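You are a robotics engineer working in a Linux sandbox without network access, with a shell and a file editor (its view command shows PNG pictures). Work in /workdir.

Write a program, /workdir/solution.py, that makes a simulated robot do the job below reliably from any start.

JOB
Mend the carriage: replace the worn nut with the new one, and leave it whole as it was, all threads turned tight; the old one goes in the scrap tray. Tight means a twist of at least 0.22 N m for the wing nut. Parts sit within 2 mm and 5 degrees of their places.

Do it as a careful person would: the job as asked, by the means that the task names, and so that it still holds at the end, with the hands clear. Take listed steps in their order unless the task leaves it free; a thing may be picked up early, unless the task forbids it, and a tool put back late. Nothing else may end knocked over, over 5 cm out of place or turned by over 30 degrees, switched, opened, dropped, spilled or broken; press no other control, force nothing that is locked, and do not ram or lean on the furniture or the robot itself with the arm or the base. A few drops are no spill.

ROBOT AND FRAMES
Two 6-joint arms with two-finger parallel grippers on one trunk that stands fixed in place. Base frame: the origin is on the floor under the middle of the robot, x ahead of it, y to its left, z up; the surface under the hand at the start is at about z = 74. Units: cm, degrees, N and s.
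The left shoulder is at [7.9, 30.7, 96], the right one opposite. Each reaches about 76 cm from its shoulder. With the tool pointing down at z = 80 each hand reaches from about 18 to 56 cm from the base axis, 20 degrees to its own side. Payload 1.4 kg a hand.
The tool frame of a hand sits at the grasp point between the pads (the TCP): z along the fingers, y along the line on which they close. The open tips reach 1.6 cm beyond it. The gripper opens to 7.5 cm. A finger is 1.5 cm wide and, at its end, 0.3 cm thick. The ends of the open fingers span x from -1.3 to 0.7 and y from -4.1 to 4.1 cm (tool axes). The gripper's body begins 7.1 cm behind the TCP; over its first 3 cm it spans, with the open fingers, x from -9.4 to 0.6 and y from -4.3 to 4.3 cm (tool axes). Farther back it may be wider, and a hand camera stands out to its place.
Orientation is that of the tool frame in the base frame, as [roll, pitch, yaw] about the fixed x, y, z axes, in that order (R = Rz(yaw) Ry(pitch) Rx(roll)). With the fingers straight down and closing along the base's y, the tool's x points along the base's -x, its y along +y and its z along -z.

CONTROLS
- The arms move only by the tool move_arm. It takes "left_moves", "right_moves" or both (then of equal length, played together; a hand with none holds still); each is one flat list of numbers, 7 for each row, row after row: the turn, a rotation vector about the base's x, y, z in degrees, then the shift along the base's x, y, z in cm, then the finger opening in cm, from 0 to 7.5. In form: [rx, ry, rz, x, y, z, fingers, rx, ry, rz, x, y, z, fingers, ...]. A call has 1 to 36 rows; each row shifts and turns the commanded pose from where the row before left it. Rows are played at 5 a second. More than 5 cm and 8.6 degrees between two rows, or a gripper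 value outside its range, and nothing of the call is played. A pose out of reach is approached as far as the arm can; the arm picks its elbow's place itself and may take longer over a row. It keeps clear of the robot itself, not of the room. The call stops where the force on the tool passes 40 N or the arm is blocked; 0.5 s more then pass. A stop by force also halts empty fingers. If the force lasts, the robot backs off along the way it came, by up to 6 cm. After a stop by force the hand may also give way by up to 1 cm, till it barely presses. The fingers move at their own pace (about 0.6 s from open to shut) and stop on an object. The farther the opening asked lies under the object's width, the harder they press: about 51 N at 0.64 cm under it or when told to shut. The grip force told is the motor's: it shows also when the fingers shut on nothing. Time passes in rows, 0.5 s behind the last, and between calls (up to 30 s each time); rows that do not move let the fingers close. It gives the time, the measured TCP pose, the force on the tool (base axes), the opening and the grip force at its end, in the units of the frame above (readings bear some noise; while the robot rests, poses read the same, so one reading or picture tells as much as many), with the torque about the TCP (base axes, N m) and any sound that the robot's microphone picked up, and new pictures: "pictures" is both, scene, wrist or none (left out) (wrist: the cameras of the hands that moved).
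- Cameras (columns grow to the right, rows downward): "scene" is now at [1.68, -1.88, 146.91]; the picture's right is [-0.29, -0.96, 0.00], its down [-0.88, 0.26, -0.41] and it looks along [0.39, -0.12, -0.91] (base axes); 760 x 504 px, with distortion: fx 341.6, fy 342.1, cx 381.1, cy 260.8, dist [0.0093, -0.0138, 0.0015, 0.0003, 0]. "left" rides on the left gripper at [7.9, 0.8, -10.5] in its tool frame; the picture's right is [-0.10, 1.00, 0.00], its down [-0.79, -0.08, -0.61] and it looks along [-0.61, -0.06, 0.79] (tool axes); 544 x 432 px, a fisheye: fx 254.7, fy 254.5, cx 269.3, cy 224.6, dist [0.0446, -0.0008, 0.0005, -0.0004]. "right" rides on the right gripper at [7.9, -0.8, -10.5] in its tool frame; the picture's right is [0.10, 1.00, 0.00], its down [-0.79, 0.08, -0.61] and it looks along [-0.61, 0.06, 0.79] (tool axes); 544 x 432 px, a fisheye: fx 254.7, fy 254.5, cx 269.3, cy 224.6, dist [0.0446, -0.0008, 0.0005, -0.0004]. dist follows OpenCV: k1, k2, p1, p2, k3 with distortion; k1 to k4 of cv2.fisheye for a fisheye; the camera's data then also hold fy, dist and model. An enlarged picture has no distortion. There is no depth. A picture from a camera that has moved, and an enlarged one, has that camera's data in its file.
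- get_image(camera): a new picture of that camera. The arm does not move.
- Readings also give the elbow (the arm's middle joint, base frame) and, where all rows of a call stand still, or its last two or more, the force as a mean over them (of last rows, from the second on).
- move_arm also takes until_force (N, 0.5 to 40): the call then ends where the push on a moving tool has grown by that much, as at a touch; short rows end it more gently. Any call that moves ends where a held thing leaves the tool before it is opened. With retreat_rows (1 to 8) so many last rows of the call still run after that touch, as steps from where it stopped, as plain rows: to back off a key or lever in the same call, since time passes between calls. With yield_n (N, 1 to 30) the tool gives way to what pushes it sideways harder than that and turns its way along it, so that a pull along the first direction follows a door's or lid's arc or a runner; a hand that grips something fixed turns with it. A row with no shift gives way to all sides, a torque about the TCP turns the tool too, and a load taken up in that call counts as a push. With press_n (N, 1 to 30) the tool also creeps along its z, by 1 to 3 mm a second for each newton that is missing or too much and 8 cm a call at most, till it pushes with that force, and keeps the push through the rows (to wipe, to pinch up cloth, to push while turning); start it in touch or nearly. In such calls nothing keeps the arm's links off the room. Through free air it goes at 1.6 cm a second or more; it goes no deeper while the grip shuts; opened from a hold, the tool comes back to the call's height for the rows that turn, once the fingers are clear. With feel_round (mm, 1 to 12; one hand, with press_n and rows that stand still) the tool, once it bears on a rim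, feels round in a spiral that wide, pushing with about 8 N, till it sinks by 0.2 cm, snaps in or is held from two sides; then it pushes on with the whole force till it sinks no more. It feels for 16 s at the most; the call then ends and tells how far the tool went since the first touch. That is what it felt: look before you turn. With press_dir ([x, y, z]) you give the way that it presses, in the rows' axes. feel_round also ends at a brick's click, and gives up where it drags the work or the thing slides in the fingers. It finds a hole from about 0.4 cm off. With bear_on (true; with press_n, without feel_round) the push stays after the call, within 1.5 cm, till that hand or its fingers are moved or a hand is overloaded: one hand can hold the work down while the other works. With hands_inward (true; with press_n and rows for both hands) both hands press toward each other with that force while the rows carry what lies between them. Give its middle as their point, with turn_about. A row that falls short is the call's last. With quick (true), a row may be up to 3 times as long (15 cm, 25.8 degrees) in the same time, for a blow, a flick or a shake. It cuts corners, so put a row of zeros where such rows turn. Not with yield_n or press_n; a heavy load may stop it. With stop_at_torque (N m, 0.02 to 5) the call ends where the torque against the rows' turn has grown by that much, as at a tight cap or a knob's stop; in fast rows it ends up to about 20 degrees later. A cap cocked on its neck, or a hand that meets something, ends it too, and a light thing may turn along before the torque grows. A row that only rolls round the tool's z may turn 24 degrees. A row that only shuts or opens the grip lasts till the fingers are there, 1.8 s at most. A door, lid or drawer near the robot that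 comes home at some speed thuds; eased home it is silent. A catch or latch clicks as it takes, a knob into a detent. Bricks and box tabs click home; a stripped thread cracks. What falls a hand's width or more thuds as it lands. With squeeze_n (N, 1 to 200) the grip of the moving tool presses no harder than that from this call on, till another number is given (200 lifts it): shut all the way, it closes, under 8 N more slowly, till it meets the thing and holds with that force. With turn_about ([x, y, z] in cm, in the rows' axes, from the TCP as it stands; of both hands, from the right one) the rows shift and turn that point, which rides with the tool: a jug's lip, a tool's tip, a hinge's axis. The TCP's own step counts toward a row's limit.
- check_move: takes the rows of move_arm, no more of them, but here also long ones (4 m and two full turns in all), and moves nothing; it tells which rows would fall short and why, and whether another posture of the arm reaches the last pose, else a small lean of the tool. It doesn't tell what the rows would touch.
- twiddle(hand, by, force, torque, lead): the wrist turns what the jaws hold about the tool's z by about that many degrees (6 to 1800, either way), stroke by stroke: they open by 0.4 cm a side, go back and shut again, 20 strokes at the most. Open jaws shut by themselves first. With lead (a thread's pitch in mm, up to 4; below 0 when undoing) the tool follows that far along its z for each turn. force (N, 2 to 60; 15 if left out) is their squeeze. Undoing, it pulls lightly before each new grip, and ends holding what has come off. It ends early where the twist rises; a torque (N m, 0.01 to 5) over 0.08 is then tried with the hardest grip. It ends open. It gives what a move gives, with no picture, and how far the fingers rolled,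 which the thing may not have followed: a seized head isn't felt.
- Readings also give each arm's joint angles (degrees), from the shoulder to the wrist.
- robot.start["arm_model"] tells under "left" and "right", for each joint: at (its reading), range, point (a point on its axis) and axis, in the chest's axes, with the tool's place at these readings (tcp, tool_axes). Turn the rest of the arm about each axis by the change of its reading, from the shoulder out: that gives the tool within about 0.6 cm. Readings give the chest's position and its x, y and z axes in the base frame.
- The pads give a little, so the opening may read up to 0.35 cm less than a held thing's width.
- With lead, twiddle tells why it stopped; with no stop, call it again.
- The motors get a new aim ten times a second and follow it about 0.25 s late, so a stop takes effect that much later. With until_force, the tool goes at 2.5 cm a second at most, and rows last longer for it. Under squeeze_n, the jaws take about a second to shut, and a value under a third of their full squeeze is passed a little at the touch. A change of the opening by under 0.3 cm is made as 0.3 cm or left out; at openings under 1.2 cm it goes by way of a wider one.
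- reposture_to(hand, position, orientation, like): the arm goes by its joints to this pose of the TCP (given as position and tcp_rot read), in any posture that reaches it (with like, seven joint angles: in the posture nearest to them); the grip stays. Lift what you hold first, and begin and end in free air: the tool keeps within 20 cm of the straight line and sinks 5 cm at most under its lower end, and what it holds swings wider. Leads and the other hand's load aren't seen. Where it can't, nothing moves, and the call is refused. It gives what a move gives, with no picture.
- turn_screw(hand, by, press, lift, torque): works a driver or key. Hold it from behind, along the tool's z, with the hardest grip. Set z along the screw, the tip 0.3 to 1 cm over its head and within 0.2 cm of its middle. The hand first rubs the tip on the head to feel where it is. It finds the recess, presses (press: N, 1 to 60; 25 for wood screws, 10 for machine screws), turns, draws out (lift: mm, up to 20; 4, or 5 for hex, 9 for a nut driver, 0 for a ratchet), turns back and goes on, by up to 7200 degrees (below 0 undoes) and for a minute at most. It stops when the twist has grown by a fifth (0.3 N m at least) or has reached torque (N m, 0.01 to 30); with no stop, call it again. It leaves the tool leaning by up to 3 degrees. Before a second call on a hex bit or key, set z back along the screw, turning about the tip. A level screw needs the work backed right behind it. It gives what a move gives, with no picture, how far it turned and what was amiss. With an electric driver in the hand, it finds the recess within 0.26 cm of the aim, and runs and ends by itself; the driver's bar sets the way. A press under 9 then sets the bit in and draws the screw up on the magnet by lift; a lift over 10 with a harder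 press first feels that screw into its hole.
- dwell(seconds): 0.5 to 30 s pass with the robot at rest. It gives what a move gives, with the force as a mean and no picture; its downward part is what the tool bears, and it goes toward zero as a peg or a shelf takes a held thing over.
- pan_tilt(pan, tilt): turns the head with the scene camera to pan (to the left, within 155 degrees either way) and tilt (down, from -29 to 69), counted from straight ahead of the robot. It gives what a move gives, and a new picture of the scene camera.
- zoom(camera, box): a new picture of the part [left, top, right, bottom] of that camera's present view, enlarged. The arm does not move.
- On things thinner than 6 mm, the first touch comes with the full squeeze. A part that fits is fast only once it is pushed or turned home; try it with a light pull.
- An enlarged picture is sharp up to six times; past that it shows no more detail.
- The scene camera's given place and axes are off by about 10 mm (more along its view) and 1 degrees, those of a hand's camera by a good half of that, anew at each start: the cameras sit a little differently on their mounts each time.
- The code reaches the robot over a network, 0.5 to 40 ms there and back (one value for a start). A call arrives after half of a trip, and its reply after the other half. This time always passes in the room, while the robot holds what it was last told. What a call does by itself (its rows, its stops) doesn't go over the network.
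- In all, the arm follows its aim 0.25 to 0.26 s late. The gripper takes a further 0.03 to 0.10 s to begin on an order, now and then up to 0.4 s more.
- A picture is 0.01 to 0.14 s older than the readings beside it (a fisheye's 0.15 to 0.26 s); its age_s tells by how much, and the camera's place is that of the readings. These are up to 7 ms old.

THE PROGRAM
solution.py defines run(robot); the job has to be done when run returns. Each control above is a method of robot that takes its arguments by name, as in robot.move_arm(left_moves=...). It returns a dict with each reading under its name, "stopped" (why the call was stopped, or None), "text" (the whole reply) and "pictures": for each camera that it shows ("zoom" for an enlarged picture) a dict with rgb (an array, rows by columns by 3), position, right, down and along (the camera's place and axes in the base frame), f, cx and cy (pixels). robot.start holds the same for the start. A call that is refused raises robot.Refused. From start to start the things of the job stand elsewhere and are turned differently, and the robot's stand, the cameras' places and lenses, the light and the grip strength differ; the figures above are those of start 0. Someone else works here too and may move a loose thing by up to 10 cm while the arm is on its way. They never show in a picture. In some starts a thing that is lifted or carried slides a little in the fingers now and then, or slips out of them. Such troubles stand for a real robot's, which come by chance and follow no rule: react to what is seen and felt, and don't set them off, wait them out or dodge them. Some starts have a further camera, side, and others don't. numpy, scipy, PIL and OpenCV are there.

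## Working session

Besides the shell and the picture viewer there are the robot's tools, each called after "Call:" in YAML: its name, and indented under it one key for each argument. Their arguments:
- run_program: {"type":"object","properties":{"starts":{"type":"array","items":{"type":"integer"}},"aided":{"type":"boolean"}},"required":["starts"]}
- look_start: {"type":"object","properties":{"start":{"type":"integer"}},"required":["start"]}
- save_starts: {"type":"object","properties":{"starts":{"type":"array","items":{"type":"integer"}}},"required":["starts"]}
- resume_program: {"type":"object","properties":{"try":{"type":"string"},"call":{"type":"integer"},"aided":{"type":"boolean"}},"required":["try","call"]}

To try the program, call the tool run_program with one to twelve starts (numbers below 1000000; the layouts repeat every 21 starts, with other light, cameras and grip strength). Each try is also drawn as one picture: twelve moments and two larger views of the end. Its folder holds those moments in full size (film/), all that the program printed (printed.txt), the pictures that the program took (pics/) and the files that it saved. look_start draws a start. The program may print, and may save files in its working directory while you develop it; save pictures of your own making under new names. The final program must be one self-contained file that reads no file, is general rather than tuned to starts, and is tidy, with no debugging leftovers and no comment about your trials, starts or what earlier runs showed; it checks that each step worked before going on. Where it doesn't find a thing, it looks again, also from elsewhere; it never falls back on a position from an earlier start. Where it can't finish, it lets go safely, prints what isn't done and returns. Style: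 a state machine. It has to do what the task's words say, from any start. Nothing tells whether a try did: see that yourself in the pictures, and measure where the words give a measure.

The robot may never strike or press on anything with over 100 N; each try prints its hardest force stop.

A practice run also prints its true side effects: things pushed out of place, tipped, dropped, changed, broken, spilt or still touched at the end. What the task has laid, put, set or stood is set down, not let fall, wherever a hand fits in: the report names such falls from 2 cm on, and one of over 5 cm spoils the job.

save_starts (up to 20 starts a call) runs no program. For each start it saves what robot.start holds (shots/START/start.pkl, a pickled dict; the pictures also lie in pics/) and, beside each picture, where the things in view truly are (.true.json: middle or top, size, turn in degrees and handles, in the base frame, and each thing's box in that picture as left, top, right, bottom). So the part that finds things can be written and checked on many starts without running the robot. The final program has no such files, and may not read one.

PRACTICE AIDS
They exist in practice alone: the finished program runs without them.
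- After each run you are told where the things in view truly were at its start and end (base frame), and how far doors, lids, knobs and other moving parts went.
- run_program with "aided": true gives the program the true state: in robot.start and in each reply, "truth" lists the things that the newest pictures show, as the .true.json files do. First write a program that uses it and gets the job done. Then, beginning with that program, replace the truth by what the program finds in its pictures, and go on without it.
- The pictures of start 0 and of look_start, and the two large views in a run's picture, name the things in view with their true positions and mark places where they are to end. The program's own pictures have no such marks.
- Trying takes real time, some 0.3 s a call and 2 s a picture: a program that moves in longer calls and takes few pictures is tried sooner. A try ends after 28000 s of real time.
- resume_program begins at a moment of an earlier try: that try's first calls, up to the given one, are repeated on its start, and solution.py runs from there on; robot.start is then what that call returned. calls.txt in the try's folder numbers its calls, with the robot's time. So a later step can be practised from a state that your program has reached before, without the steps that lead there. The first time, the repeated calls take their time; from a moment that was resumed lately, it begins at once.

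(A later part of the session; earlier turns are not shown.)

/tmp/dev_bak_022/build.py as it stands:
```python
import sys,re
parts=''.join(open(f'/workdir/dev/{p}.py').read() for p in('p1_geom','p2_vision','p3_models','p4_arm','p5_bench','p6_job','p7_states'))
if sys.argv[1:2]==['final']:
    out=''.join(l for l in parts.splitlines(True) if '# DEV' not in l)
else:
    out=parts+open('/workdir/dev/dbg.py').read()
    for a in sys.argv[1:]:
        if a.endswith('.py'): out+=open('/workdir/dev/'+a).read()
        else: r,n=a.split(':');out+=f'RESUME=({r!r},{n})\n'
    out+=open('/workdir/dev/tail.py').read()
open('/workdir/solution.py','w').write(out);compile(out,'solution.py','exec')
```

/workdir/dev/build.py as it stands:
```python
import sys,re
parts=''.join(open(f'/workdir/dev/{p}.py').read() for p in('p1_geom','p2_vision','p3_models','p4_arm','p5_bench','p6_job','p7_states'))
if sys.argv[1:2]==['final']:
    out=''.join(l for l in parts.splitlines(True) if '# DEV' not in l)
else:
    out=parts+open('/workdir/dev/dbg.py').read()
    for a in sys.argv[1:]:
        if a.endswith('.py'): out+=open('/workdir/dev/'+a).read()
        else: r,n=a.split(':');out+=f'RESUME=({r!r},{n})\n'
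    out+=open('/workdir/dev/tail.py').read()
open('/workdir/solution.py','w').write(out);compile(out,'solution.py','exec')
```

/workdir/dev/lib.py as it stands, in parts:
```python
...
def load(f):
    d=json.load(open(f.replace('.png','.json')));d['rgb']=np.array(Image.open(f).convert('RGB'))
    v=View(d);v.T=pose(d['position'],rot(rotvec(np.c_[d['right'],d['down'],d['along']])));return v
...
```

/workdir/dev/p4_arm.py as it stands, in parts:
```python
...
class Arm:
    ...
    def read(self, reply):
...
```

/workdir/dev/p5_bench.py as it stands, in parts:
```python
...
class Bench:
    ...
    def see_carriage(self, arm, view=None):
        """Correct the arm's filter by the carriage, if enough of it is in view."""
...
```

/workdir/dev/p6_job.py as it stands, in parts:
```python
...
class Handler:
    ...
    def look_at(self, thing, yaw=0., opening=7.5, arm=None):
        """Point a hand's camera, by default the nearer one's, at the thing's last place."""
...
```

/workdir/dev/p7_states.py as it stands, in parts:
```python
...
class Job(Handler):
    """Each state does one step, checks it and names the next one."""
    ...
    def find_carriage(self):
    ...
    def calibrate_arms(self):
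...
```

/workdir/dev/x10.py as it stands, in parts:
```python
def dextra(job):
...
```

Call:
run_program:
  starts: [540,541,542,543,544,545,546,547,548,549,550,551]

```text
start 540: the program ran to its end; ended at 1684 s after 1136 calls; force stops 0; side effects: none; picture: runs/078_start540/film.png
truly, at the start (base frame, cm): new nut middle [39.9, 21.7, 76.0], turned 148.0 degrees; keeper plate middle [53.5, 7.0, 78.4], turned -90.0 degrees; wing nut middle [53.5, 13.4, 79.9], turned -90.0 degrees; wing nut middle [53.5, 0.6, 79.9], turned -90.0 degrees; worn nut middle [53.5, 7.0, 79.2], turned -90.0 degrees; scrap tray top [56.0, -29.0, 74.4], turned -93.0 degrees; scrap tray middle [56.0, -29.0, 75.4], turned -93.0 degrees
truly, at the end (base frame, cm): new nut middle [53.5, 7.0, 79.2], turned 90.0 degrees; keeper plate middle [53.4, 7.0, 78.4], turned -90.0 degrees; wing nut middle [53.5, 13.4, 79.9], turned -46.0 degrees; wing nut middle [53.5, 0.6, 79.9], turned 5.0 degrees; worn nut middle [56.9, -29.2, 76.4], turned -132.0 degrees; scrap tray top [56.0, -29.0, 74.4], turned -93.0 degrees; scrap tray middle [56.0, -29.0, 75.4], turned -93.0 degrees

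start 541: the program ran to its end; ended at 1335 s after 963 calls; force stops 0; side effects: none; picture: runs/078_start541/film.png
truly, at the start (base frame, cm): new nut middle [41.7, 32.1, 76.0], turned -178.0 degrees; keeper plate middle [48.5, 12.0, 78.4], turned -90.0 degrees; wing nut middle [48.5, 18.4, 79.9], turned -90.0 degrees; wing nut middle [48.5, 5.6, 79.9], turned -90.0 degrees; worn nut middle [48.5, 12.0, 79.2], turned -90.0 degrees; scrap tray top [51.0, -24.0, 74.4], turned -93.0 degrees; scrap tray middle [51.0, -24.0, 75.4], turned -93.0 degrees
truly, at the end (base frame, cm): new nut middle [48.5, 12.1, 79.2], turned 90.0 degrees; keeper plate middle [48.5, 12.0, 78.4], turned -90.0 degrees; wing nut middle [48.5, 18.4, 79.9], turned -45.0 degrees; wing nut middle [48.5, 5.6, 79.9], turned -65.0 degrees; worn nut middle [52.0, -24.0, 76.4], turned -119.0 degrees; scrap tray top [51.0, -24.0, 74.4], turned -93.0 degrees; scrap tray middle [51.0, -24.0, 75.4], turned -93.0 degrees
seat_new_nut: the left arm was stopped: stopped in row 6 (left hand): the held thing left the tool; the commanded pose is now the measured one
recover: the new nut slipped out of the fingers

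start 542: the program ran to its end; ended at 1562 s after 1117 calls; force stops 0; side effects: none; picture: runs/078_start542/film.png
truly, at the start (base frame, cm): new nut middle [53.1, 32.8, 76.0], turned 135.0 degrees; keeper plate middle [53.5, 12.0, 78.4], turned -90.0 degrees; wing nut middle [53.5, 18.4, 79.9], turned -90.0 degrees; wing nut middle [53.5, 5.6, 79.9], turned -90.0 degrees; worn nut middle [53.5, 12.0, 79.2], turned -90.0 degrees; scrap tray top [56.0, -24.0, 74.4], turned -93.0 degrees; scrap tray middle [56.0, -24.0, 75.4], turned -93.0 degrees
truly, at the end (base frame, cm): new nut middle [53.5, 12.0, 79.2], turned 90.0 degrees; keeper plate middle [53.4, 12.1, 78.4], turned -90.0 degrees; wing nut middle [53.5, 18.4, 79.9], turned -49.0 degrees; wing nut middle [53.5, 5.6, 79.9], turned -68.0 degrees; worn nut middle [56.1, -23.9, 76.4], turned -140.0 degrees; scrap tray top [56.0, -24.0, 74.4], turned -93.0 degrees; scrap tray middle [56.0, -24.0, 75.4], turned -93.0 degrees

start 543: the program ran to its end; ended at 1406 s after 980 calls; force stops 0; side effects: none; picture: runs/078_start543/film.png
truly, at the start (base frame, cm): new nut middle [60.4, 13.3, 76.0], turned 80.0 degrees; keeper plate middle [48.5, 12.0, 78.4], turned -90.0 degrees; wing nut middle [48.5, 18.4, 79.9], turned -90.0 degrees; wing nut middle [48.5, 5.6, 79.9], turned -90.0 degrees; worn nut middle [48.5, 12.0, 79.2], turned -90.0 degrees; scrap tray top [51.0, -24.0, 74.4], turned -93.0 degrees; scrap tray middle [51.0, -24.0, 75.4], turned -93.0 degrees
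truly, at the end (base frame, cm): new nut middle [48.5, 11.9, 79.2], turned 92.0 degrees; keeper plate middle [48.4, 11.9, 78.4], turned -90.0 degrees; wing nut middle [48.5, 18.4, 79.9], turned -48.0 degrees; wing nut middle [48.5, 5.6, 79.9], turned -61.0 degrees; worn nut middle [52.1, -24.0, 76.4], turned -128.0 degrees; scrap tray top [51.0, -24.0, 74.4], turned -93.0 degrees; scrap tray middle [51.0, -24.0, 75.4], turned -93.0 degrees

start 544: the program ran to its end; ended at 1376 s after 909 calls; force stops 0; side effects: none; picture: runs/078_start544/film.png
truly, at the start (base frame, cm): new nut middle [61.3, 17.4, 76.0], turned 74.0 degrees; keeper plate middle [48.5, -3.0, 78.4], turned -90.0 degrees; wing nut middle [48.5, 3.4, 79.9], turned -90.0 degrees; wing nut middle [48.5, -9.4, 79.9], turned -90.0 degrees; worn nut middle [48.5, -3.0, 79.2], turned -90.0 degrees; scrap tray top [51.0, -39.0, 74.4], turned -93.0 degrees; scrap tray middle [51.0, -39.0, 75.4], turned -93.0 degrees
truly, at the end (base frame, cm): new nut middle [48.5, -3.1, 79.2], turned 89.0 degrees; keeper plate middle [48.6, -3.0, 78.4], turned -90.0 degrees; wing nut middle [48.5, 3.4, 79.9], turned -49.0 degrees; wing nut middle [48.5, -9.4, 79.9], turned 159.0 degrees; worn nut middle [51.3, -39.1, 76.4], turned -127.0 degrees; scrap tray top [51.0, -39.0, 74.4], turned -93.0 degrees; scrap tray middle [51.0, -39.0, 75.4], turned -93.0 degrees

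start 545: the program ran to its end; ended at 1343 s after 912 calls; force stops 0; side effects: none; picture: runs/078_start545/film.png
truly, at the start (base frame, cm): new nut middle [43.0, 28.6, 76.0], turned -119.0 degrees; keeper plate middle [48.5, 2.0, 78.4], turned -90.0 degrees; wing nut middle [48.5, 8.4, 79.9], turned -90.0 degrees; wing nut middle [48.5, -4.4, 79.9], turned -90.0 degrees; worn nut middle [48.5, 2.0, 79.2], turned -90.0 degrees; scrap tray top [51.0, -34.0, 74.4], turned -93.0 degrees; scrap tray middle [51.0, -34.0, 75.4], turned -93.0 degrees
truly, at the end (base frame, cm): new nut middle [48.5, 2.0, 79.2], turned -90.0 degrees; keeper plate middle [48.5, 2.0, 78.4], turned -90.0 degrees; wing nut middle [48.5, 8.4, 79.9], turned -52.0 degrees; wing nut middle [48.5, -4.4, 79.9], turned 160.0 degrees; worn nut middle [51.5, -34.1, 76.4], turned -122.0 degrees; scrap tray top [51.0, -34.0, 74.4], turned -93.0 degrees; scrap tray middle [51.0, -34.0, 75.4], turned -93.0 degrees

start 546: the program ran to its end; ended at 1320 s after 911 calls; force stops 0; side effects: none; picture: runs/078_start546/film.png
truly, at the start (base frame, cm): new nut middle [62.6, -0.2, 76.0], turned -75.0 degrees; keeper plate middle [48.5, -8.0, 78.4], turned -90.0 degrees; wing nut middle [48.5, -1.6, 79.9], turned -90.0 degrees; wing nut middle [48.5, -14.4, 79.9], turned -90.0 degrees; worn nut middle [48.5, -8.0, 79.2], turned -90.0 degrees; scrap tray top [51.0, -44.0, 74.4], turned -93.0 degrees; scrap tray middle [51.0, -44.0, 75.4], turned -93.0 degrees
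truly, at the end (base frame, cm): new nut middle [48.5, -7.9, 79.2], turned -91.0 degrees; keeper plate middle [48.5, -7.9, 78.4], turned -90.0 degrees; wing nut middle [48.5, -1.6, 79.9], turned -179.0 degrees; wing nut middle [48.5, -14.4, 79.9], turned 159.0 degrees; worn nut middle [51.4, -44.1, 76.4], turned -135.0 degrees; scrap tray top [51.0, -44.0, 74.4], turned -93.0 degrees; scrap tray middle [51.0, -44.0, 75.4], turned -93.0 degrees

start 547: the program ran to its end; ended at 1444 s after 1077 calls; force stops 0; side effects: none; picture: runs/078_start547/film.png
truly, at the start (base frame, cm): new nut middle [50.1, 30.9, 76.0], turned -16.0 degrees; keeper plate middle [48.5, -8.0, 78.4], turned -90.0 degrees; wing nut middle [48.5, -1.6, 79.9], turned -90.0 degrees; wing nut middle [48.5, -14.4, 79.9], turned -90.0 degrees; worn nut middle [48.5, -8.0, 79.2], turned -90.0 degrees; scrap tray top [51.0, -44.0, 74.4], turned -93.0 degrees; scrap tray middle [51.0, -44.0, 75.4], turned -93.0 degrees; leaflet middle [72.0, -8.3, 87.3], turned -110.0 degrees
truly, at the end (base frame, cm): new nut middle [48.5, -8.1, 79.2], turned -90.0 degrees; keeper plate middle [48.5, -8.0, 78.4], turned -90.0 degrees; wing nut middle [48.5, -1.6, 79.9], turned 180.0 degrees; wing nut middle [48.5, -14.4, 79.9], turned 160.0 degrees; worn nut middle [51.3, -44.1, 76.4], turned -129.0 degrees; scrap tray top [51.0, -44.0, 74.4], turned -93.0 degrees; scrap tray middle [51.0, -44.0, 75.4], turned -93.0 degrees

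start 548: the program ran to its end; ended at 1376 s after 953 calls; force stops 0; side effects: none; picture: runs/078_start548/film.png
truly, at the start (base frame, cm): new nut middle [63.4, 18.4, 76.0], turned -161.0 degrees; keeper plate middle [48.5, -3.0, 78.4], turned -90.0 degrees; wing nut middle [48.5, 3.4, 79.9], turned -90.0 degrees; wing nut middle [48.5, -9.4, 79.9], turned -90.0 degrees; worn nut middle [48.5, -3.0, 79.2], turned -90.0 degrees; scrap tray top [51.0, -39.0, 74.4], turned -93.0 degrees; scrap tray middle [51.0, -39.0, 75.4], turned -93.0 degrees
truly, at the end (base frame, cm): new nut middle [48.5, -3.0, 79.2], turned -90.0 degrees; keeper plate middle [48.6, -3.0, 78.4], turned -90.0 degrees; wing nut middle [48.5, 3.4, 79.9], turned -52.0 degrees; wing nut middle [48.5, -9.4, 79.9], turned 160.0 degrees; worn nut middle [51.3, -39.2, 76.4], turned -128.0 degrees; scrap tray top [51.0, -39.0, 74.4], turned -93.0 degrees; scrap tray middle [51.0, -39.0, 75.4], turned -93.0 degrees
put_on_wing_nuts: the wing nut is not where it was

start 549: the program ran to its end; ended at 1393 s after 927 calls; force stops 0; side effects: none; picture: runs/078_start549/film.png
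truly, at the start (base frame, cm): new nut middle [52.7, 20.8, 76.0], turned -151.0 degrees; keeper plate middle [48.5, -3.0, 78.4], turned -90.0 degrees; wing nut middle [48.5, 3.4, 79.9], turned -90.0 degrees; wing nut middle [48.5, -9.4, 79.9], turned -90.0 degrees; worn nut middle [48.5, -3.0, 79.2], turned -90.0 degrees; scrap tray top [51.0, -39.0, 74.4], turned -93.0 degrees; scrap tray middle [51.0, -39.0, 75.4], turned -93.0 degrees
truly, at the end (base frame, cm): new nut middle [48.5, -3.1, 79.2], turned -90.0 degrees; keeper plate middle [48.6, -3.0, 78.4], turned -90.0 degrees; wing nut middle [48.5, 3.4, 79.9], turned -89.0 degrees; wing nut middle [48.5, -9.4, 79.9], turned 166.0 degrees; worn nut middle [51.5, -39.1, 76.4], turned -133.0 degrees; scrap tray top [51.0, -39.0, 74.4], turned -93.0 degrees; scrap tray middle [51.0, -39.0, 75.4], turned -93.0 degrees

start 550: the program ran to its end; ended at 1342 s after 952 calls; force stops 0; side effects: none; picture: runs/078_start550/film.png
truly, at the start (base frame, cm): new nut middle [34.4, 23.9, 76.0], turned -9.0 degrees; keeper plate middle [48.5, 12.0, 78.4], turned -90.0 degrees; wing nut middle [48.5, 18.4, 79.9], turned -90.0 degrees; wing nut middle [48.5, 5.6, 79.9], turned -90.0 degrees; worn nut middle [48.5, 12.0, 79.2], turned -90.0 degrees; scrap tray top [51.0, -24.0, 74.4], turned -93.0 degrees; scrap tray middle [51.0, -24.0, 75.4], turned -93.0 degrees; leaflet middle [70.8, 26.0, 87.3], turned -89.0 degrees
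truly, at the end (base frame, cm): new nut middle [48.5, 12.1, 79.2], turned -91.0 degrees; keeper plate middle [48.4, 12.0, 78.4], turned -90.0 degrees; wing nut middle [48.5, 18.4, 79.9], turned -45.0 degrees; wing nut middle [48.5, 5.6, 79.9], turned -60.0 degrees; worn nut middle [52.0, -24.0, 76.4], turned -132.0 degrees; scrap tray top [51.0, -24.0, 74.4], turned -93.0 degrees; scrap tray middle [51.0, -24.0, 75.4], turned -93.0 degrees; leaflet middle [70.8, 26.0, 87.3], turned -89.0 degrees

start 551: the program ran to its end; ended at 1324 s after 903 calls; force stops 0; side effects: none; picture: runs/078_start551/film.png
truly, at the start (base frame, cm): new nut middle [51.8, 33.1, 76.0], turned -32.0 degrees; keeper plate middle [48.5, 2.0, 78.4], turned -90.0 degrees; wing nut middle [48.5, 8.4, 79.9], turned -90.0 degrees; wing nut middle [48.5, -4.4, 79.9], turned -90.0 degrees; worn nut middle [48.5, 2.0, 79.2], turned -90.0 degrees; scrap tray top [51.0, -34.0, 74.4], turned -93.0 degrees; scrap tray middle [51.0, -34.0, 75.4], turned -93.0 degrees
truly, at the end (base frame, cm): new nut middle [48.5, 2.0, 79.2], turned -90.0 degrees; keeper plate middle [48.5, 2.0, 78.4], turned -90.0 degrees; wing nut middle [48.5, 8.4, 79.9], turned -45.0 degrees; wing nut middle [48.5, -4.4, 79.9], turned 160.0 degrees; worn nut middle [51.5, -34.2, 76.4], turned -132.0 degrees; scrap tray top [51.0, -34.0, 74.4], turned -93.0 degrees; scrap tray middle [51.0, -34.0, 75.4], turned -93.0 degrees
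```

```bash
cd /workdir/dev; cat x10.py; python3 build.py x10.py
```

```text
def dextra(job):
    if not all(job.tight): return
    for wing in job.bench.wings:
        t=Turner(job,wing);t.approach();t.grip(-1,FULL_SQUEEZE);h=heading(wing.pose);y=t.yaw;by=t.by_tips
        tw=[]
        while t.yaw>t.low-(15 if not by else 0) and len(tw)<25 and np.mean(([0,0]+tw)[-2:])<.3:
            t.turn_to(t.yaw-2.5,1.);tw.append(t.arm.torque[2])
        turned=y-t.yaw
        t.arm.grip(2.4 if not by else 5.4);t.arm.follow(t.poses(y,7.6),t.lag);t.arm.grip(5.4);t.look();t.arm.lift(HOVER)
        print('RECHECK','tips' if by else 'hub',f'hand {turned:.0f} nut {wrap(h-heading(wing.pose),180):.1f}',' '.join(f'{x*100:.0f}' for x in tw))
    job.clear_hands()
```

Call:
run_program:
  starts: [549,528,570,591]

```text
start 549: the program ran to its end; ended at 1460 s after 980 calls; force stops 0; side effects: none; picture: runs/079_start549/film.png
truly, at the start (base frame, cm): new nut middle [52.7, 20.8, 76.0], turned -151.0 degrees; keeper plate middle [48.5, -3.0, 78.4], turned -90.0 degrees; wing nut middle [48.5, 3.4, 79.9], turned -90.0 degrees; wing nut middle [48.5, -9.4, 79.9], turned -90.0 degrees; worn nut middle [48.5, -3.0, 79.2], turned -90.0 degrees; scrap tray top [51.0, -39.0, 74.4], turned -93.0 degrees; scrap tray middle [51.0, -39.0, 75.4], turned -93.0 degrees
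truly, at the end (base frame, cm): new nut middle [48.5, -3.1, 79.2], turned -91.0 degrees; keeper plate middle [48.5, -3.0, 78.4], turned -90.0 degrees; wing nut middle [48.5, 3.4, 79.9], turned -49.0 degrees; wing nut middle [48.5, -9.4, 79.9], turned 163.0 degrees; worn nut middle [51.5, -39.2, 76.4], turned -122.0 degrees; scrap tray top [51.0, -39.0, 74.4], turned -93.0 degrees; scrap tray middle [51.0, -39.0, 75.4], turned -93.0 degrees
RECHECK tips hand 5 nut 0.5 30 48
RECHECK tips hand 5 nut 0.1 26 58

start 528: the program ran to its end; ended at 1449 s after 999 calls; force stops 0; side effects: none; picture: runs/079_start528/film.png
truly, at the start (base frame, cm): new nut middle [52.7, 20.8, 76.0], turned -151.0 degrees; keeper plate middle [48.5, -3.0, 78.4], turned -90.0 degrees; wing nut middle [48.5, 3.4, 79.9], turned -90.0 degrees; wing nut middle [48.5, -9.4, 79.9], turned -90.0 degrees; worn nut middle [48.5, -3.0, 79.2], turned -90.0 degrees; scrap tray top [51.0, -39.0, 74.4], turned -93.0 degrees; scrap tray middle [51.0, -39.0, 75.4], turned -93.0 degrees
truly, at the end (base frame, cm): new nut middle [48.5, -3.0, 79.2], turned -90.0 degrees; keeper plate middle [48.5, -3.0, 78.4], turned -90.0 degrees; wing nut middle [48.5, 3.4, 79.9], turned -50.0 degrees; wing nut middle [48.5, -9.4, 79.9], turned 162.0 degrees; worn nut middle [51.4, -39.3, 76.4], turned -127.0 degrees; scrap tray top [51.0, -39.0, 74.4], turned -93.0 degrees; scrap tray middle [51.0, -39.0, 75.4], turned -93.0 degrees
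seat_new_nut: the left arm was stopped: stopped in row 7 (left hand): the held thing left the tool; the commanded pose is now the measured one
  at call 422
recover: the new nut slipped out of the fingers
RECHECK tips hand 5 nut 0.6 30 50
RECHECK tips hand 5 nut 0.5 20 48

start 570: the program ran to its end; ended at 1402 s after 939 calls; force stops 0; side effects: none; picture: runs/079_start570/film.png
truly, at the start (base frame, cm): new nut middle [52.7, 20.8, 76.0], turned -151.0 degrees; keeper plate middle [48.5, -3.0, 78.4], turned -90.0 degrees; wing nut middle [48.5, 3.4, 79.9], turned -90.0 degrees; wing nut middle [48.5, -9.4, 79.9], turned -90.0 degrees; worn nut middle [48.5, -3.0, 79.2], turned -90.0 degrees; scrap tray top [51.0, -39.0, 74.4], turned -93.0 degrees; scrap tray middle [51.0, -39.0, 75.4], turned -93.0 degrees; leaflet middle [73.8, 8.9, 87.3], turned -107.0 degrees
truly, at the end (base frame, cm): new nut middle [48.5, -3.0, 79.2], turned -89.0 degrees; keeper plate middle [48.6, -3.0, 78.4], turned -90.0 degrees; wing nut middle [48.5, 3.4, 79.9], turned -49.0 degrees; wing nut middle [48.5, -9.4, 79.9], turned 161.0 degrees; worn nut middle [51.4, -39.1, 76.4], turned -132.0 degrees; scrap tray top [51.0, -39.0, 74.4], turned -93.0 degrees; scrap tray middle [51.0, -39.0, 75.4], turned -93.0 degrees
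RECHECK tips hand 5 nut 1.6 36 47
RECHECK tips hand 5 nut 1.0 28 52

start 591: the program ran to its end; ended at 1421 s after 995 calls; force stops 0; side effects: none; picture: runs/079_start591/film.png
truly, at the start (base frame, cm): new nut middle [52.7, 20.8, 76.0], turned -151.0 degrees; keeper plate middle [48.5, -3.0, 78.4], turned -90.0 degrees; wing nut middle [48.5, 3.4, 79.9], turned -90.0 degrees; wing nut middle [48.5, -9.4, 79.9], turned -90.0 degrees; worn nut middle [48.5, -3.0, 79.2], turned -90.0 degrees; scrap tray top [51.0, -39.0, 74.4], turned -93.0 degrees; scrap tray middle [51.0, -39.0, 75.4], turned -93.0 degrees; leaflet middle [73.8, 8.9, 87.3], turned -107.0 degrees
truly, at the end (base frame, cm): new nut middle [48.5, -3.0, 79.2], turned -91.0 degrees; keeper plate middle [48.5, -3.0, 78.4], turned -90.0 degrees; wing nut middle [48.5, 3.4, 79.9], turned -50.0 degrees; wing nut middle [48.5, -9.4, 79.9], turned 163.0 degrees; worn nut middle [51.3, -39.2, 76.4], turned -136.0 degrees; scrap tray top [51.0, -39.0, 74.4], turned -93.0 degrees; scrap tray middle [51.0, -39.0, 75.4], turned -93.0 degrees
put_on_plate: the right arm was stopped: stopped in row 6 (right hand): the held thing left the tool; the commanded pose is now the measured one
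  at call 475
recover: the keeper plate slipped out of the fingers
RECHECK tips hand 5 nut 0.6 30 47
RECHECK tips hand 5 nut 0.1 32 46
```

```bash
cd /workdir/dev; ls ../runs/079_start549/state_* ../runs/079_start528/state_* | tr '\n' ' '; tail -2 ../runs/078_start549/calls.txt; tail -2 ../runs/077_start528/calls.txt
cat > x16.py <<'E'

def _again(job):
    for arm in job.arms:
        arm.read(arm.robot.dwell(seconds=.5));arm.aim=arm.reading;arm.opening=min(arm.width,7.5);arm.withdrawn=True
    job.tight=[True,True]
    for arm in job.arms:
        job.look_at(job.bench.carriage,arm=arm);job.bench.see_carriage(arm)
    return 'done'
Job.clear_hands=(lambda old:lambda job:old(job) if getattr(job,'once',0) else (setattr(job,'once',1),_again(job))[1])(Job.clear_hands)
E
N=$(ls ../runs/079_start549/state_* | sed 's/.*state_//; s/.pkl//' | sort -n | tail -1); echo $N; python3 build.py x10.py x16.py 079_start549:$N
```

```text
../runs/079_start528/state_0.pkl ../runs/079_start528/state_26.pkl ../runs/079_start528/state_317.pkl ../runs/079_start528/state_360.pkl ../runs/079_start528/state_400.pkl ../runs/079_start528/state_435.pkl ../runs/079_start528/state_491.pkl ../runs/079_start528/state_51.pkl ../runs/079_start528/state_548.pkl ../runs/079_start528/state_592.pkl ../runs/079_start528/state_7.pkl ../runs/079_start528/state_816.pkl ../runs/079_start528/state_946.pkl ../runs/079_start528/state_953.pkl ../runs/079_start549/state_0.pkl ../runs/079_start549/state_26.pkl ../runs/079_start549/state_317.pkl ../runs/079_start549/state_363.pkl ../runs/079_start549/state_401.pkl ../runs/079_start549/state_457.pkl ../runs/079_start549/state_51.pkl ../runs/079_start549/state_516.pkl ../runs/079_start549/state_568.pkl ../runs/079_start549/state_7.pkl ../runs/079_start549/state_770.pkl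 ../runs/079_start549/state_923.pkl ../runs/079_start549/state_930.pkl 926 1390.4 s zoom
927 1392.6 s move_arm
991 1420.2 s zoom
992 1422.4 s move_arm
930
```

Call:
resume_program:
  try: "078_start549"
  call: 927

```text
start 549: the program ran to its end; ended at 1459 s after 54 calls; force stops 0; side effects: none; picture: runs/080_start549/film.png
truly, at the start (base frame, cm): new nut middle [52.7, 20.8, 76.0], turned -151.0 degrees; keeper plate middle [48.5, -3.0, 78.4], turned -90.0 degrees; wing nut middle [48.5, 3.4, 79.9], turned -90.0 degrees; wing nut middle [48.5, -9.4, 79.9], turned -90.0 degrees; worn nut middle [48.5, -3.0, 79.2], turned -90.0 degrees; scrap tray top [51.0, -39.0, 74.4], turned -93.0 degrees; scrap tray middle [51.0, -39.0, 75.4], turned -93.0 degrees
truly, at the end (base frame, cm): new nut middle [48.5, -3.1, 79.2], turned -90.0 degrees; keeper plate middle [48.6, -3.0, 78.4], turned -90.0 degrees; wing nut middle [48.5, 3.4, 79.9], turned -89.0 degrees; wing nut middle [48.5, -9.4, 79.9], turned 164.0 degrees; worn nut middle [51.5, -39.1, 76.4], turned -133.0 degrees; scrap tray top [51.0, -39.0, 74.4], turned -93.0 degrees; scrap tray middle [51.0, -39.0, 75.4], turned -93.0 degrees
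RECHECK tips hand 5 nut 1.4 39 43
RECHECK tips hand 5 nut 0.2 31 43
```

```bash
cd /workdir/dev; python3 build.py final; cmp bak/075/solution.py ../solution.py && echo "final restored"; cmp ../runs/078_start551/solution.py ../solution.py && echo same-as-078
```

```text
final restored
same-as-078
```

Call:
run_program:
  starts: [552,553,554,555,556,557,558,559,560,561,562,563]

```text
start 552: the program ran to its end; ended at 1501 s after 1076 calls; force stops 0; side effects: none; picture: runs/081_start552/film.png
truly, at the start (base frame, cm): new nut middle [61.5, 14.6, 76.0], turned -122.0 degrees; keeper plate middle [48.5, 12.0, 78.4], turned -90.0 degrees; wing nut middle [48.5, 18.4, 79.9], turned -90.0 degrees; wing nut middle [48.5, 5.6, 79.9], turned -90.0 degrees; worn nut middle [48.5, 12.0, 79.2], turned -90.0 degrees; scrap tray top [51.0, -24.0, 74.4], turned -93.0 degrees; scrap tray middle [51.0, -24.0, 75.4], turned -93.0 degrees
truly, at the end (base frame, cm): new nut middle [48.5, 12.0, 79.2], turned -90.0 degrees; keeper plate middle [48.5, 12.0, 78.4], turned -90.0 degrees; wing nut middle [48.5, 18.4, 79.9], turned -44.0 degrees; wing nut middle [48.5, 5.6, 79.9], turned -62.0 degrees; worn nut middle [52.2, -24.1, 76.4], turned -131.0 degrees; scrap tray top [51.0, -24.0, 74.4], turned -93.0 degrees; scrap tray middle [51.0, -24.0, 75.4], turned -93.0 degrees
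seat_new_nut: the left arm was stopped: stopped in row 6 (left hand): the held thing left the tool; the commanded pose is now the measured one
recover: the new nut slipped out of the fingers
seat_new_nut: the left arm was stopped: stopped in row 8 (left hand): the held thing left the tool; the commanded pose is now the measured one
recover: the new nut slipped out of the fingers

start 553: the program ran to its end; ended at 1413 s after 981 calls; force stops 0; side effects: none; picture: runs/081_start553/film.png
truly, at the start (base frame, cm): new nut middle [51.3, 31.3, 76.0], turned 41.0 degrees; keeper plate middle [48.5, 12.0, 78.4], turned -90.0 degrees; wing nut middle [48.5, 18.4, 79.9], turned -90.0 degrees; wing nut middle [48.5, 5.6, 79.9], turned -90.0 degrees; worn nut middle [48.5, 12.0, 79.2], turned -90.0 degrees; scrap tray top [51.0, -24.0, 74.4], turned -93.0 degrees; scrap tray middle [51.0, -24.0, 75.4], turned -93.0 degrees
truly, at the end (base frame, cm): new nut middle [48.5, 12.0, 79.2], turned 90.0 degrees; keeper plate middle [48.5, 12.0, 78.4], turned -90.0 degrees; wing nut middle [48.5, 18.4, 79.9], turned -47.0 degrees; wing nut middle [48.5, 5.6, 79.9], turned -63.0 degrees; worn nut middle [52.0, -24.1, 76.4], turned -131.0 degrees; scrap tray top [51.0, -24.0, 74.4], turned -93.0 degrees; scrap tray middle [51.0, -24.0, 75.4], turned -93.0 degrees

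start 554: the program ran to its end; ended at 1396 s after 966 calls; force stops 0; side effects: none; picture: runs/081_start554/film.png
truly, at the start (base frame, cm): new nut middle [43.2, 28.9, 76.0], turned -153.0 degrees; keeper plate middle [48.5, 2.0, 78.4], turned -90.0 degrees; wing nut middle [48.5, 8.4, 79.9], turned -90.0 degrees; wing nut middle [48.5, -4.4, 79.9], turned -90.0 degrees; worn nut middle [48.5, 2.0, 79.2], turned -90.0 degrees; scrap tray top [51.0, -34.0, 74.4], turned -93.0 degrees; scrap tray middle [51.0, -34.0, 75.4], turned -93.0 degrees; leaflet middle [72.1, 9.7, 87.3], turned -88.0 degrees
truly, at the end (base frame, cm): new nut middle [48.5, 2.0, 79.2], turned -90.0 degrees; keeper plate middle [48.4, 2.0, 78.4], turned -90.0 degrees; wing nut middle [48.5, 8.4, 79.9], turned -51.0 degrees; wing nut middle [48.5, -4.4, 79.9], turned 157.0 degrees; worn nut middle [51.4, -34.2, 76.4], turned -127.0 degrees; scrap tray top [51.0, -34.0, 74.4], turned -93.0 degrees; scrap tray middle [51.0, -34.0, 75.4], turned -93.0 degrees

start 555: the program ran to its end; ended at 1489 s after 1007 calls; force stops 0; side effects: none; picture: runs/081_start555/film.png
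truly, at the start (base frame, cm): new nut middle [40.8, 19.5, 76.0], turned 40.0 degrees; keeper plate middle [53.5, 17.0, 78.4], turned -90.0 degrees; wing nut middle [53.5, 23.4, 79.9], turned -90.0 degrees; wing nut middle [53.5, 10.6, 79.9], turned -90.0 degrees; worn nut middle [53.5, 17.0, 79.2], turned -90.0 degrees; scrap tray top [56.0, -19.0, 74.4], turned -93.0 degrees; scrap tray middle [56.0, -19.0, 75.4], turned -93.0 degrees
truly, at the end (base frame, cm): new nut middle [53.5, 17.0, 79.2], turned 90.0 degrees; keeper plate middle [53.5, 17.0, 78.4], turned -90.0 degrees; wing nut middle [53.5, 23.4, 79.9], turned -37.0 degrees; wing nut middle [53.5, 10.6, 79.9], turned -57.0 degrees; worn nut middle [56.3, -19.1, 76.4], turned -126.0 degrees; scrap tray top [56.0, -19.0, 74.4], turned -93.0 degrees; scrap tray middle [56.0, -19.0, 75.4], turned -93.0 degrees
put_on_plate: the keeper plate is not where it was

start 556: the program ran to its end; ended at 1407 s after 978 calls; force stops 0; side effects: none; picture: runs/081_start556/film.png
truly, at the start (base frame, cm): new nut middle [34.6, 28.8, 76.0], turned 73.0 degrees; keeper plate middle [48.5, 12.0, 78.4], turned -90.0 degrees; wing nut middle [48.5, 18.4, 79.9], turned -90.0 degrees; wing nut middle [48.5, 5.6, 79.9], turned -90.0 degrees; worn nut middle [48.5, 12.0, 79.2], turned -90.0 degrees; scrap tray top [51.0, -24.0, 74.4], turned -93.0 degrees; scrap tray middle [51.0, -24.0, 75.4], turned -93.0 degrees
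truly, at the end (base frame, cm): new nut middle [48.5, 12.0, 79.2], turned 90.0 degrees; keeper plate middle [48.5, 12.0, 78.4], turned -90.0 degrees; wing nut middle [48.5, 18.4, 79.9], turned -51.0 degrees; wing nut middle [48.5, 5.6, 79.9], turned 2.0 degrees; worn nut middle [52.0, -24.0, 76.4], turned -116.0 degrees; scrap tray top [51.0, -24.0, 74.4], turned -93.0 degrees; scrap tray middle [51.0, -24.0, 75.4], turned -93.0 degrees
put_on_wing_nuts: the wing nut is not where it was

start 557: the program ran to its end; ended at 1640 s after 1198 calls; force stops 0; side effects: none; picture: runs/081_start557/film.png
truly, at the start (base frame, cm): new nut middle [34.2, 20.6, 76.0], turned 153.0 degrees; keeper plate middle [53.5, 17.0, 78.4], turned -90.0 degrees; wing nut middle [53.5, 23.4, 79.9], turned -90.0 degrees; wing nut middle [53.5, 10.6, 79.9], turned -90.0 degrees; worn nut middle [53.5, 17.0, 79.2], turned -90.0 degrees; scrap tray top [56.0, -19.0, 74.4], turned -93.0 degrees; scrap tray middle [56.0, -19.0, 75.4], turned -93.0 degrees
truly, at the end (base frame, cm): new nut middle [53.5, 17.0, 79.2], turned 89.0 degrees; keeper plate middle [53.5, 17.1, 78.4], turned -90.0 degrees; wing nut middle [53.5, 23.4, 79.9], turned -40.0 degrees; wing nut middle [53.5, 10.6, 79.9], turned -57.0 degrees; worn nut middle [56.4, -19.1, 76.4], turned -141.0 degrees; scrap tray top [56.0, -19.0, 74.4], turned -93.0 degrees; scrap tray middle [56.0, -19.0, 75.4], turned -93.0 degrees

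start 558: the program ran to its end; ended at 1389 s after 962 calls; force stops 0; side effects: none; picture: runs/081_start558/film.png
truly, at the start (base frame, cm): new nut middle [28.2, 19.8, 76.0], turned 6.0 degrees; keeper plate middle [48.5, 12.0, 78.4], turned -90.0 degrees; wing nut middle [48.5, 18.4, 79.9], turned -90.0 degrees; wing nut middle [48.5, 5.6, 79.9], turned -90.0 degrees; worn nut middle [48.5, 12.0, 79.2], turned -90.0 degrees; scrap tray top [51.0, -24.0, 74.4], turned -93.0 degrees; scrap tray middle [51.0, -24.0, 75.4], turned -93.0 degrees; leaflet middle [71.7, 18.2, 87.3], turned -97.0 degrees
truly, at the end (base frame, cm): new nut middle [48.5, 12.1, 79.2], turned 90.0 degrees; keeper plate middle [48.5, 12.1, 78.4], turned -90.0 degrees; wing nut middle [48.5, 18.4, 79.9], turned -50.0 degrees; wing nut middle [48.5, 5.6, 79.9], turned -65.0 degrees; worn nut middle [52.1, -24.2, 76.4], turned -118.0 degrees; scrap tray top [51.0, -24.0, 74.4], turned -93.0 degrees; scrap tray middle [51.0, -24.0, 75.4], turned -93.0 degrees
seat_new_nut: the new nut did not come up with the hand

start 559: the program ran to its end; ended at 1339 s after 917 calls; force stops 0; side effects: none; picture: runs/081_start559/film.png
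truly, at the start (base frame, cm): new nut middle [58.5, 35.0, 76.0], turned -6.0 degrees; keeper plate middle [48.5, 2.0, 78.4], turned -90.0 degrees; wing nut middle [48.5, 8.4, 79.9], turned -90.0 degrees; wing nut middle [48.5, -4.4, 79.9], turned -90.0 degrees; worn nut middle [48.5, 2.0, 79.2], turned -90.0 degrees; scrap tray top [51.0, -34.0, 74.4], turned -93.0 degrees; scrap tray middle [51.0, -34.0, 75.4], turned -93.0 degrees
truly, at the end (base frame, cm): new nut middle [48.5, 1.9, 79.2], turned -90.0 degrees; keeper plate middle [48.5, 1.9, 78.4], turned -90.0 degrees; wing nut middle [48.5, 8.4, 79.9], turned -47.0 degrees; wing nut middle [48.5, -4.4, 79.9], turned -166.0 degrees; worn nut middle [51.6, -34.0, 76.4], turned -138.0 degrees; scrap tray top [51.0, -34.0, 74.4], turned -93.0 degrees; scrap tray middle [51.0, -34.0, 75.4], turned -93.0 degrees
put_on_wing_nuts: the wing nut is not where it was

start 560: the program ran to its end; ended at 1378 s after 948 calls; force stops 0; side effects: none; picture: runs/081_start560/film.png
truly, at the start (base frame, cm): new nut middle [47.1, 25.3, 76.0], turned -157.0 degrees; keeper plate middle [48.5, 2.0, 78.4], turned -90.0 degrees; wing nut middle [48.5, 8.4, 79.9], turned -90.0 degrees; wing nut middle [48.5, -4.4, 79.9], turned -90.0 degrees; worn nut middle [48.5, 2.0, 79.2], turned -90.0 degrees; scrap tray top [51.0, -34.0, 74.4], turned -93.0 degrees; scrap tray middle [51.0, -34.0, 75.4], turned -93.0 degrees
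truly, at the end (base frame, cm): new nut middle [48.5, 2.0, 79.2], turned -90.0 degrees; keeper plate middle [48.5, 2.0, 78.4], turned -90.0 degrees; wing nut middle [48.5, 8.4, 79.9], turned -40.0 degrees; wing nut middle [48.5, -4.4, 79.9], turned 156.0 degrees; worn nut middle [51.6, -34.3, 76.4], turned -137.0 degrees; scrap tray top [51.0, -34.0, 74.4], turned -93.0 degrees; scrap tray middle [51.0, -34.0, 75.4], turned -93.0 degrees

start 561: the program ran to its end; ended at 1664 s after 1130 calls; force stops 0; side effects: none; picture: runs/081_start561/film.png
truly, at the start (base frame, cm): new nut middle [39.9, 21.6, 76.0], turned 148.0 degrees; keeper plate middle [53.5, 7.0, 78.4], turned -90.0 degrees; wing nut middle [53.5, 13.4, 79.9], turned -90.0 degrees; wing nut middle [53.5, 0.6, 79.9], turned -90.0 degrees; worn nut middle [53.5, 7.0, 79.2], turned -90.0 degrees; scrap tray top [56.0, -29.0, 74.4], turned -93.0 degrees; scrap tray middle [56.0, -29.0, 75.4], turned -93.0 degrees
truly, at the end (base frame, cm): new nut middle [53.5, 7.0, 79.2], turned 90.0 degrees; keeper plate middle [53.4, 7.0, 78.4], turned -90.0 degrees; wing nut middle [53.5, 13.4, 79.9], turned -47.0 degrees; wing nut middle [53.5, 0.6, 79.9], turned 5.0 degrees; worn nut middle [57.1, -29.1, 76.4], turned -133.0 degrees; scrap tray top [56.0, -29.0, 74.4], turned -93.0 degrees; scrap tray middle [56.0, -29.0, 75.4], turned -93.0 degrees

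start 562: the program ran to its end; ended at 1270 s after 911 calls; force stops 0; side effects: none; picture: runs/081_start562/film.png
truly, at the start (base frame, cm): new nut middle [41.7, 32.1, 76.0], turned -178.0 degrees; keeper plate middle [48.5, 12.0, 78.4], turned -90.0 degrees; wing nut middle [48.5, 18.4, 79.9], turned -90.0 degrees; wing nut middle [48.5, 5.6, 79.9], turned -90.0 degrees; worn nut middle [48.5, 12.0, 79.2], turned -90.0 degrees; scrap tray top [51.0, -24.0, 74.4], turned -93.0 degrees; scrap tray middle [51.0, -24.0, 75.4], turned -93.0 degrees
truly, at the end (base frame, cm): new nut middle [48.5, 12.0, 79.2], turned 90.0 degrees; keeper plate middle [48.5, 12.0, 78.4], turned -90.0 degrees; wing nut middle [48.5, 18.4, 79.9], turned -53.0 degrees; wing nut middle [48.5, 5.6, 79.9], turned -66.0 degrees; worn nut middle [52.1, -24.0, 76.4], turned -120.0 degrees; scrap tray top [51.0, -24.0, 74.4], turned -93.0 degrees; scrap tray middle [51.0, -24.0, 75.4], turned -93.0 degrees

start 563: the program ran to its end; ended at 1694 s after 1166 calls; force stops 0; side effects: none; picture: runs/081_start563/film.png
truly, at the start (base frame, cm): new nut middle [53.1, 32.8, 76.0], turned 135.0 degrees; keeper plate middle [53.5, 12.0, 78.4], turned -90.0 degrees; wing nut middle [53.5, 18.4, 79.9], turned -90.0 degrees; wing nut middle [53.5, 5.6, 79.9], turned -90.0 degrees; worn nut middle [53.5, 12.0, 79.2], turned -90.0 degrees; scrap tray top [56.0, -24.0, 74.4], turned -93.0 degrees; scrap tray middle [56.0, -24.0, 75.4], turned -93.0 degrees
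truly, at the end (base frame, cm): new nut middle [53.5, 12.0, 79.2], turned 90.0 degrees; keeper plate middle [53.4, 12.1, 78.4], turned -90.0 degrees; wing nut middle [53.5, 18.4, 79.9], turned -53.0 degrees; wing nut middle [53.5, 5.6, 79.9], turned -60.0 degrees; worn nut middle [56.4, -24.1, 76.4], turned -125.0 degrees; scrap tray top [56.0, -24.0, 74.4], turned -93.0 degrees; scrap tray middle [56.0, -24.0, 75.4], turned -93.0 degrees
```

Call:
save_starts:
  starts: [556,559]

```text
shots/556: start.pkl, pics/000_scene.true.json, pics/000_right.true.json, pics/000_left.true.json, pics/000_side.true.json
shots/559: start.pkl, pics/000_scene.true.json, pics/000_right.true.json, pics/000_left.true.json
```

```bash
cd /workdir/dev
cat > x17.py <<'E'

def _check(r):
    r.start=pickle.load(open(f'/workdir/shots/{START}/start.pkl','rb'))
    job=Job(r)
    for arm in job.arms:
        arm.read(r.dwell(seconds=.5));arm.aim=arm.reading;arm.opening=min(arm.width,7.5);arm.withdrawn=True
    job.find_carriage();job.calibrate_arms()
    job.tight=[True,True];dextra(job)
run=_check
E
echo "START=556" > x18.py; python3 build.py x10.py x17.py x18.py; tail -1 ../runs/081_start556/calls.txt; tail -1 ../runs/081_start559/calls.txt
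```

```text
978 1407.1 s move_arm
917 1338.8 s move_arm
```

Call:
resume_program:
  try: "081_start556"
  call: 978

```text
start 556: the program ran to its end; ended at 1487 s after 73 calls; force stops 0; side effects: none; picture: runs/083_start556/film.png
truly, at the start (base frame, cm): new nut middle [34.6, 28.8, 76.0], turned 73.0 degrees; keeper plate middle [48.5, 12.0, 78.4], turned -90.0 degrees; wing nut middle [48.5, 18.4, 79.9], turned -90.0 degrees; wing nut middle [48.5, 5.6, 79.9], turned -90.0 degrees; worn nut middle [48.5, 12.0, 79.2], turned -90.0 degrees; scrap tray top [51.0, -24.0, 74.4], turned -93.0 degrees; scrap tray middle [51.0, -24.0, 75.4], turned -93.0 degrees
truly, at the end (base frame, cm): new nut middle [48.5, 12.0, 79.2], turned 90.0 degrees; keeper plate middle [48.5, 12.0, 78.4], turned -90.0 degrees; wing nut middle [48.5, 18.4, 79.9], turned -51.0 degrees; wing nut middle [48.5, 5.6, 79.9], turned 1.0 degrees; worn nut middle [52.0, -24.0, 76.4], turned -116.0 degrees; scrap tray top [51.0, -24.0, 74.4], turned -93.0 degrees; scrap tray middle [51.0, -24.0, 75.4], turned -93.0 degrees
RECHECK tips hand 5 nut 1.0 48 63
RECHECK tips hand 5 nut 0.5 35 44
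```

```bash
cd /workdir/dev; ls; cat build.py | head -60; ls bak/075; ls ../runs | tail -20
```

```text
P.pkl
bak
build.py
core.py
d.sh
dbg.py
detail.txt
e1.py
e10.py
e11.py
e2.py
e3.py
e4.py
e5.py
e6.py
e7.py
e8.py
e9.py
ed.py
exp.py
fit0.py
g1.py
g2.py
g3.py
g4.py
g5.py
g6.py
g7.py
held_cases.pkl
lib.py
m1.py
m2.py
mont.py
nopolish.py
off.py
p1_geom.py
p2_vision.py
p3_models.py
p4_arm.py
p5_bench.py
p6_job.py
p7_states.py
q1.py
q10.py
q11.py
q12.py
q13.py
q14.py
q15.py
q16.py
q17.py
q18.py
q19.py
q2.py
q20.py
q21.py
q22.py
q23.py
q24.py
q25.py
q26.py
q27.py
q28.py
q29.py
q3.py
q30.py
q31.py
q32.py
q4.py
q5.py
q6.py
q7.py
q8.py
q9.py
reach.py
rec.py
s.sh
t1.py
t10.py
t11.py
t12.py
t13.py
t14.py
t15.py
t16.py
t17.py
t18.py
t19.py
t2.py
t20.py
t21.py
t22.py
t23.py
t24.py
t25.py
t26.py
t27.py
t28.py
t29.py
t3.py
t30.py
t31.py
t32.py
t33.py
t34.py
t35.py
t36.py
t37.py
t38.py
t39.py
t4.py
t40.py
t41.py
t42.py
t43.py
t44.py
t45.py
t46.py
t47.py
t48.py
t49.py
t5.py
t50.py
t51.py
t52.py
t6.py
t7.py
t8.py
t9.py
tail.py
v1.py
v2.py
v3.py
v4.py
v5.py
v6.py
v7.py
v8.py
vis0.py
x1.py
x10.py
x11.py
x12.py
x13.py
x14.py
x15.py
x16.py
x17.py
x18.py
x2.py
x3.py
x4.py
x5.py
x6.py
x7.py
x8.py
x9.py
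import sys,re
parts=''.join(open(f'/workdir/dev/{p}.py').read() for p in('p1_geom','p2_vision','p3_models','p4_arm','p5_bench','p6_job','p7_states'))
if sys.argv[1:2]==['final']:
    out=''.join(l for l in parts.splitlines(True) if '# DEV' not in l)
else:
    out=parts+open('/workdir/dev/dbg.py').read()
    for a in sys.argv[1:]:
        if a.endswith('.py'): out+=open('/workdir/dev/'+a).read()
        else: r,n=a.split(':');out+=f'RESUME=({r!r},{n})\n'
    out+=open('/workdir/dev/tail.py').read()
open('/workdir/solution.py','w').write(out);compile(out,'solution.py','exec')
p1_geom.py
p2_vision.py
p3_models.py
p4_arm.py
p5_bench.py
p6_job.py
p7_states.py
solution.py
078_start550
078_start551
079_start528
079_start549
079_start570
079_start591
080_start549
081_start552
081_start553
081_start554
081_start555
081_start556
081_start557
081_start558
081_start559
081_start560
081_start561
081_start562
081_start563
083_start556
```

```bash
cd /workdir/dev; cat x17.py; echo ------; cat x18.py; echo ------; cat x10.py | head -80; tail -5 ../runs/081_start559/calls.txt
```

```text
def _check(r):
    r.start=pickle.load(open(f'/workdir/shots/{START}/start.pkl','rb'))
    job=Job(r)
    for arm in job.arms:
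        arm.read(r.dwell(seconds=.5));arm.aim=arm.reading;arm.opening=min(arm.width,7.5);arm.withdrawn=True
    job.find_carriage();job.calibrate_arms()
    job.tight=[True,True];dextra(job)
run=_check
------
START=556
------
def dextra(job):
    if not all(job.tight): return
    for wing in job.bench.wings:
        t=Turner(job,wing);t.approach();t.grip(-1,FULL_SQUEEZE);h=heading(wing.pose);y=t.yaw;by=t.by_tips
        tw=[]
        while t.yaw>t.low-(15 if not by else 0) and len(tw)<25 and np.mean(([0,0]+tw)[-2:])<.3:
            t.turn_to(t.yaw-2.5,1.);tw.append(t.arm.torque[2])
        turned=y-t.yaw
        t.arm.grip(2.4 if not by else 5.4);t.arm.follow(t.poses(y,7.6),t.lag);t.arm.grip(5.4);t.look();t.arm.lift(HOVER)
        print('RECHECK','tips' if by else 'hub',f'hand {turned:.0f} nut {wrap(h-heading(wing.pose),180):.1f}',' '.join(f'{x*100:.0f}' for x in tw))
    job.clear_hands()
913 1336.5 s dwell
914 1336.5 s zoom
915 1336.5 s zoom
916 1336.6 s zoom
917 1338.8 s move_arm
```

```bash
cd /workdir/dev; ls ../shots/559 2>&1 | head -3; echo "START=559" > x18.py; python3 build.py x10.py x17.py x18.py; wc -l ../solution.py
```

```text
pics
start.pkl
2099 ../solution.py
```

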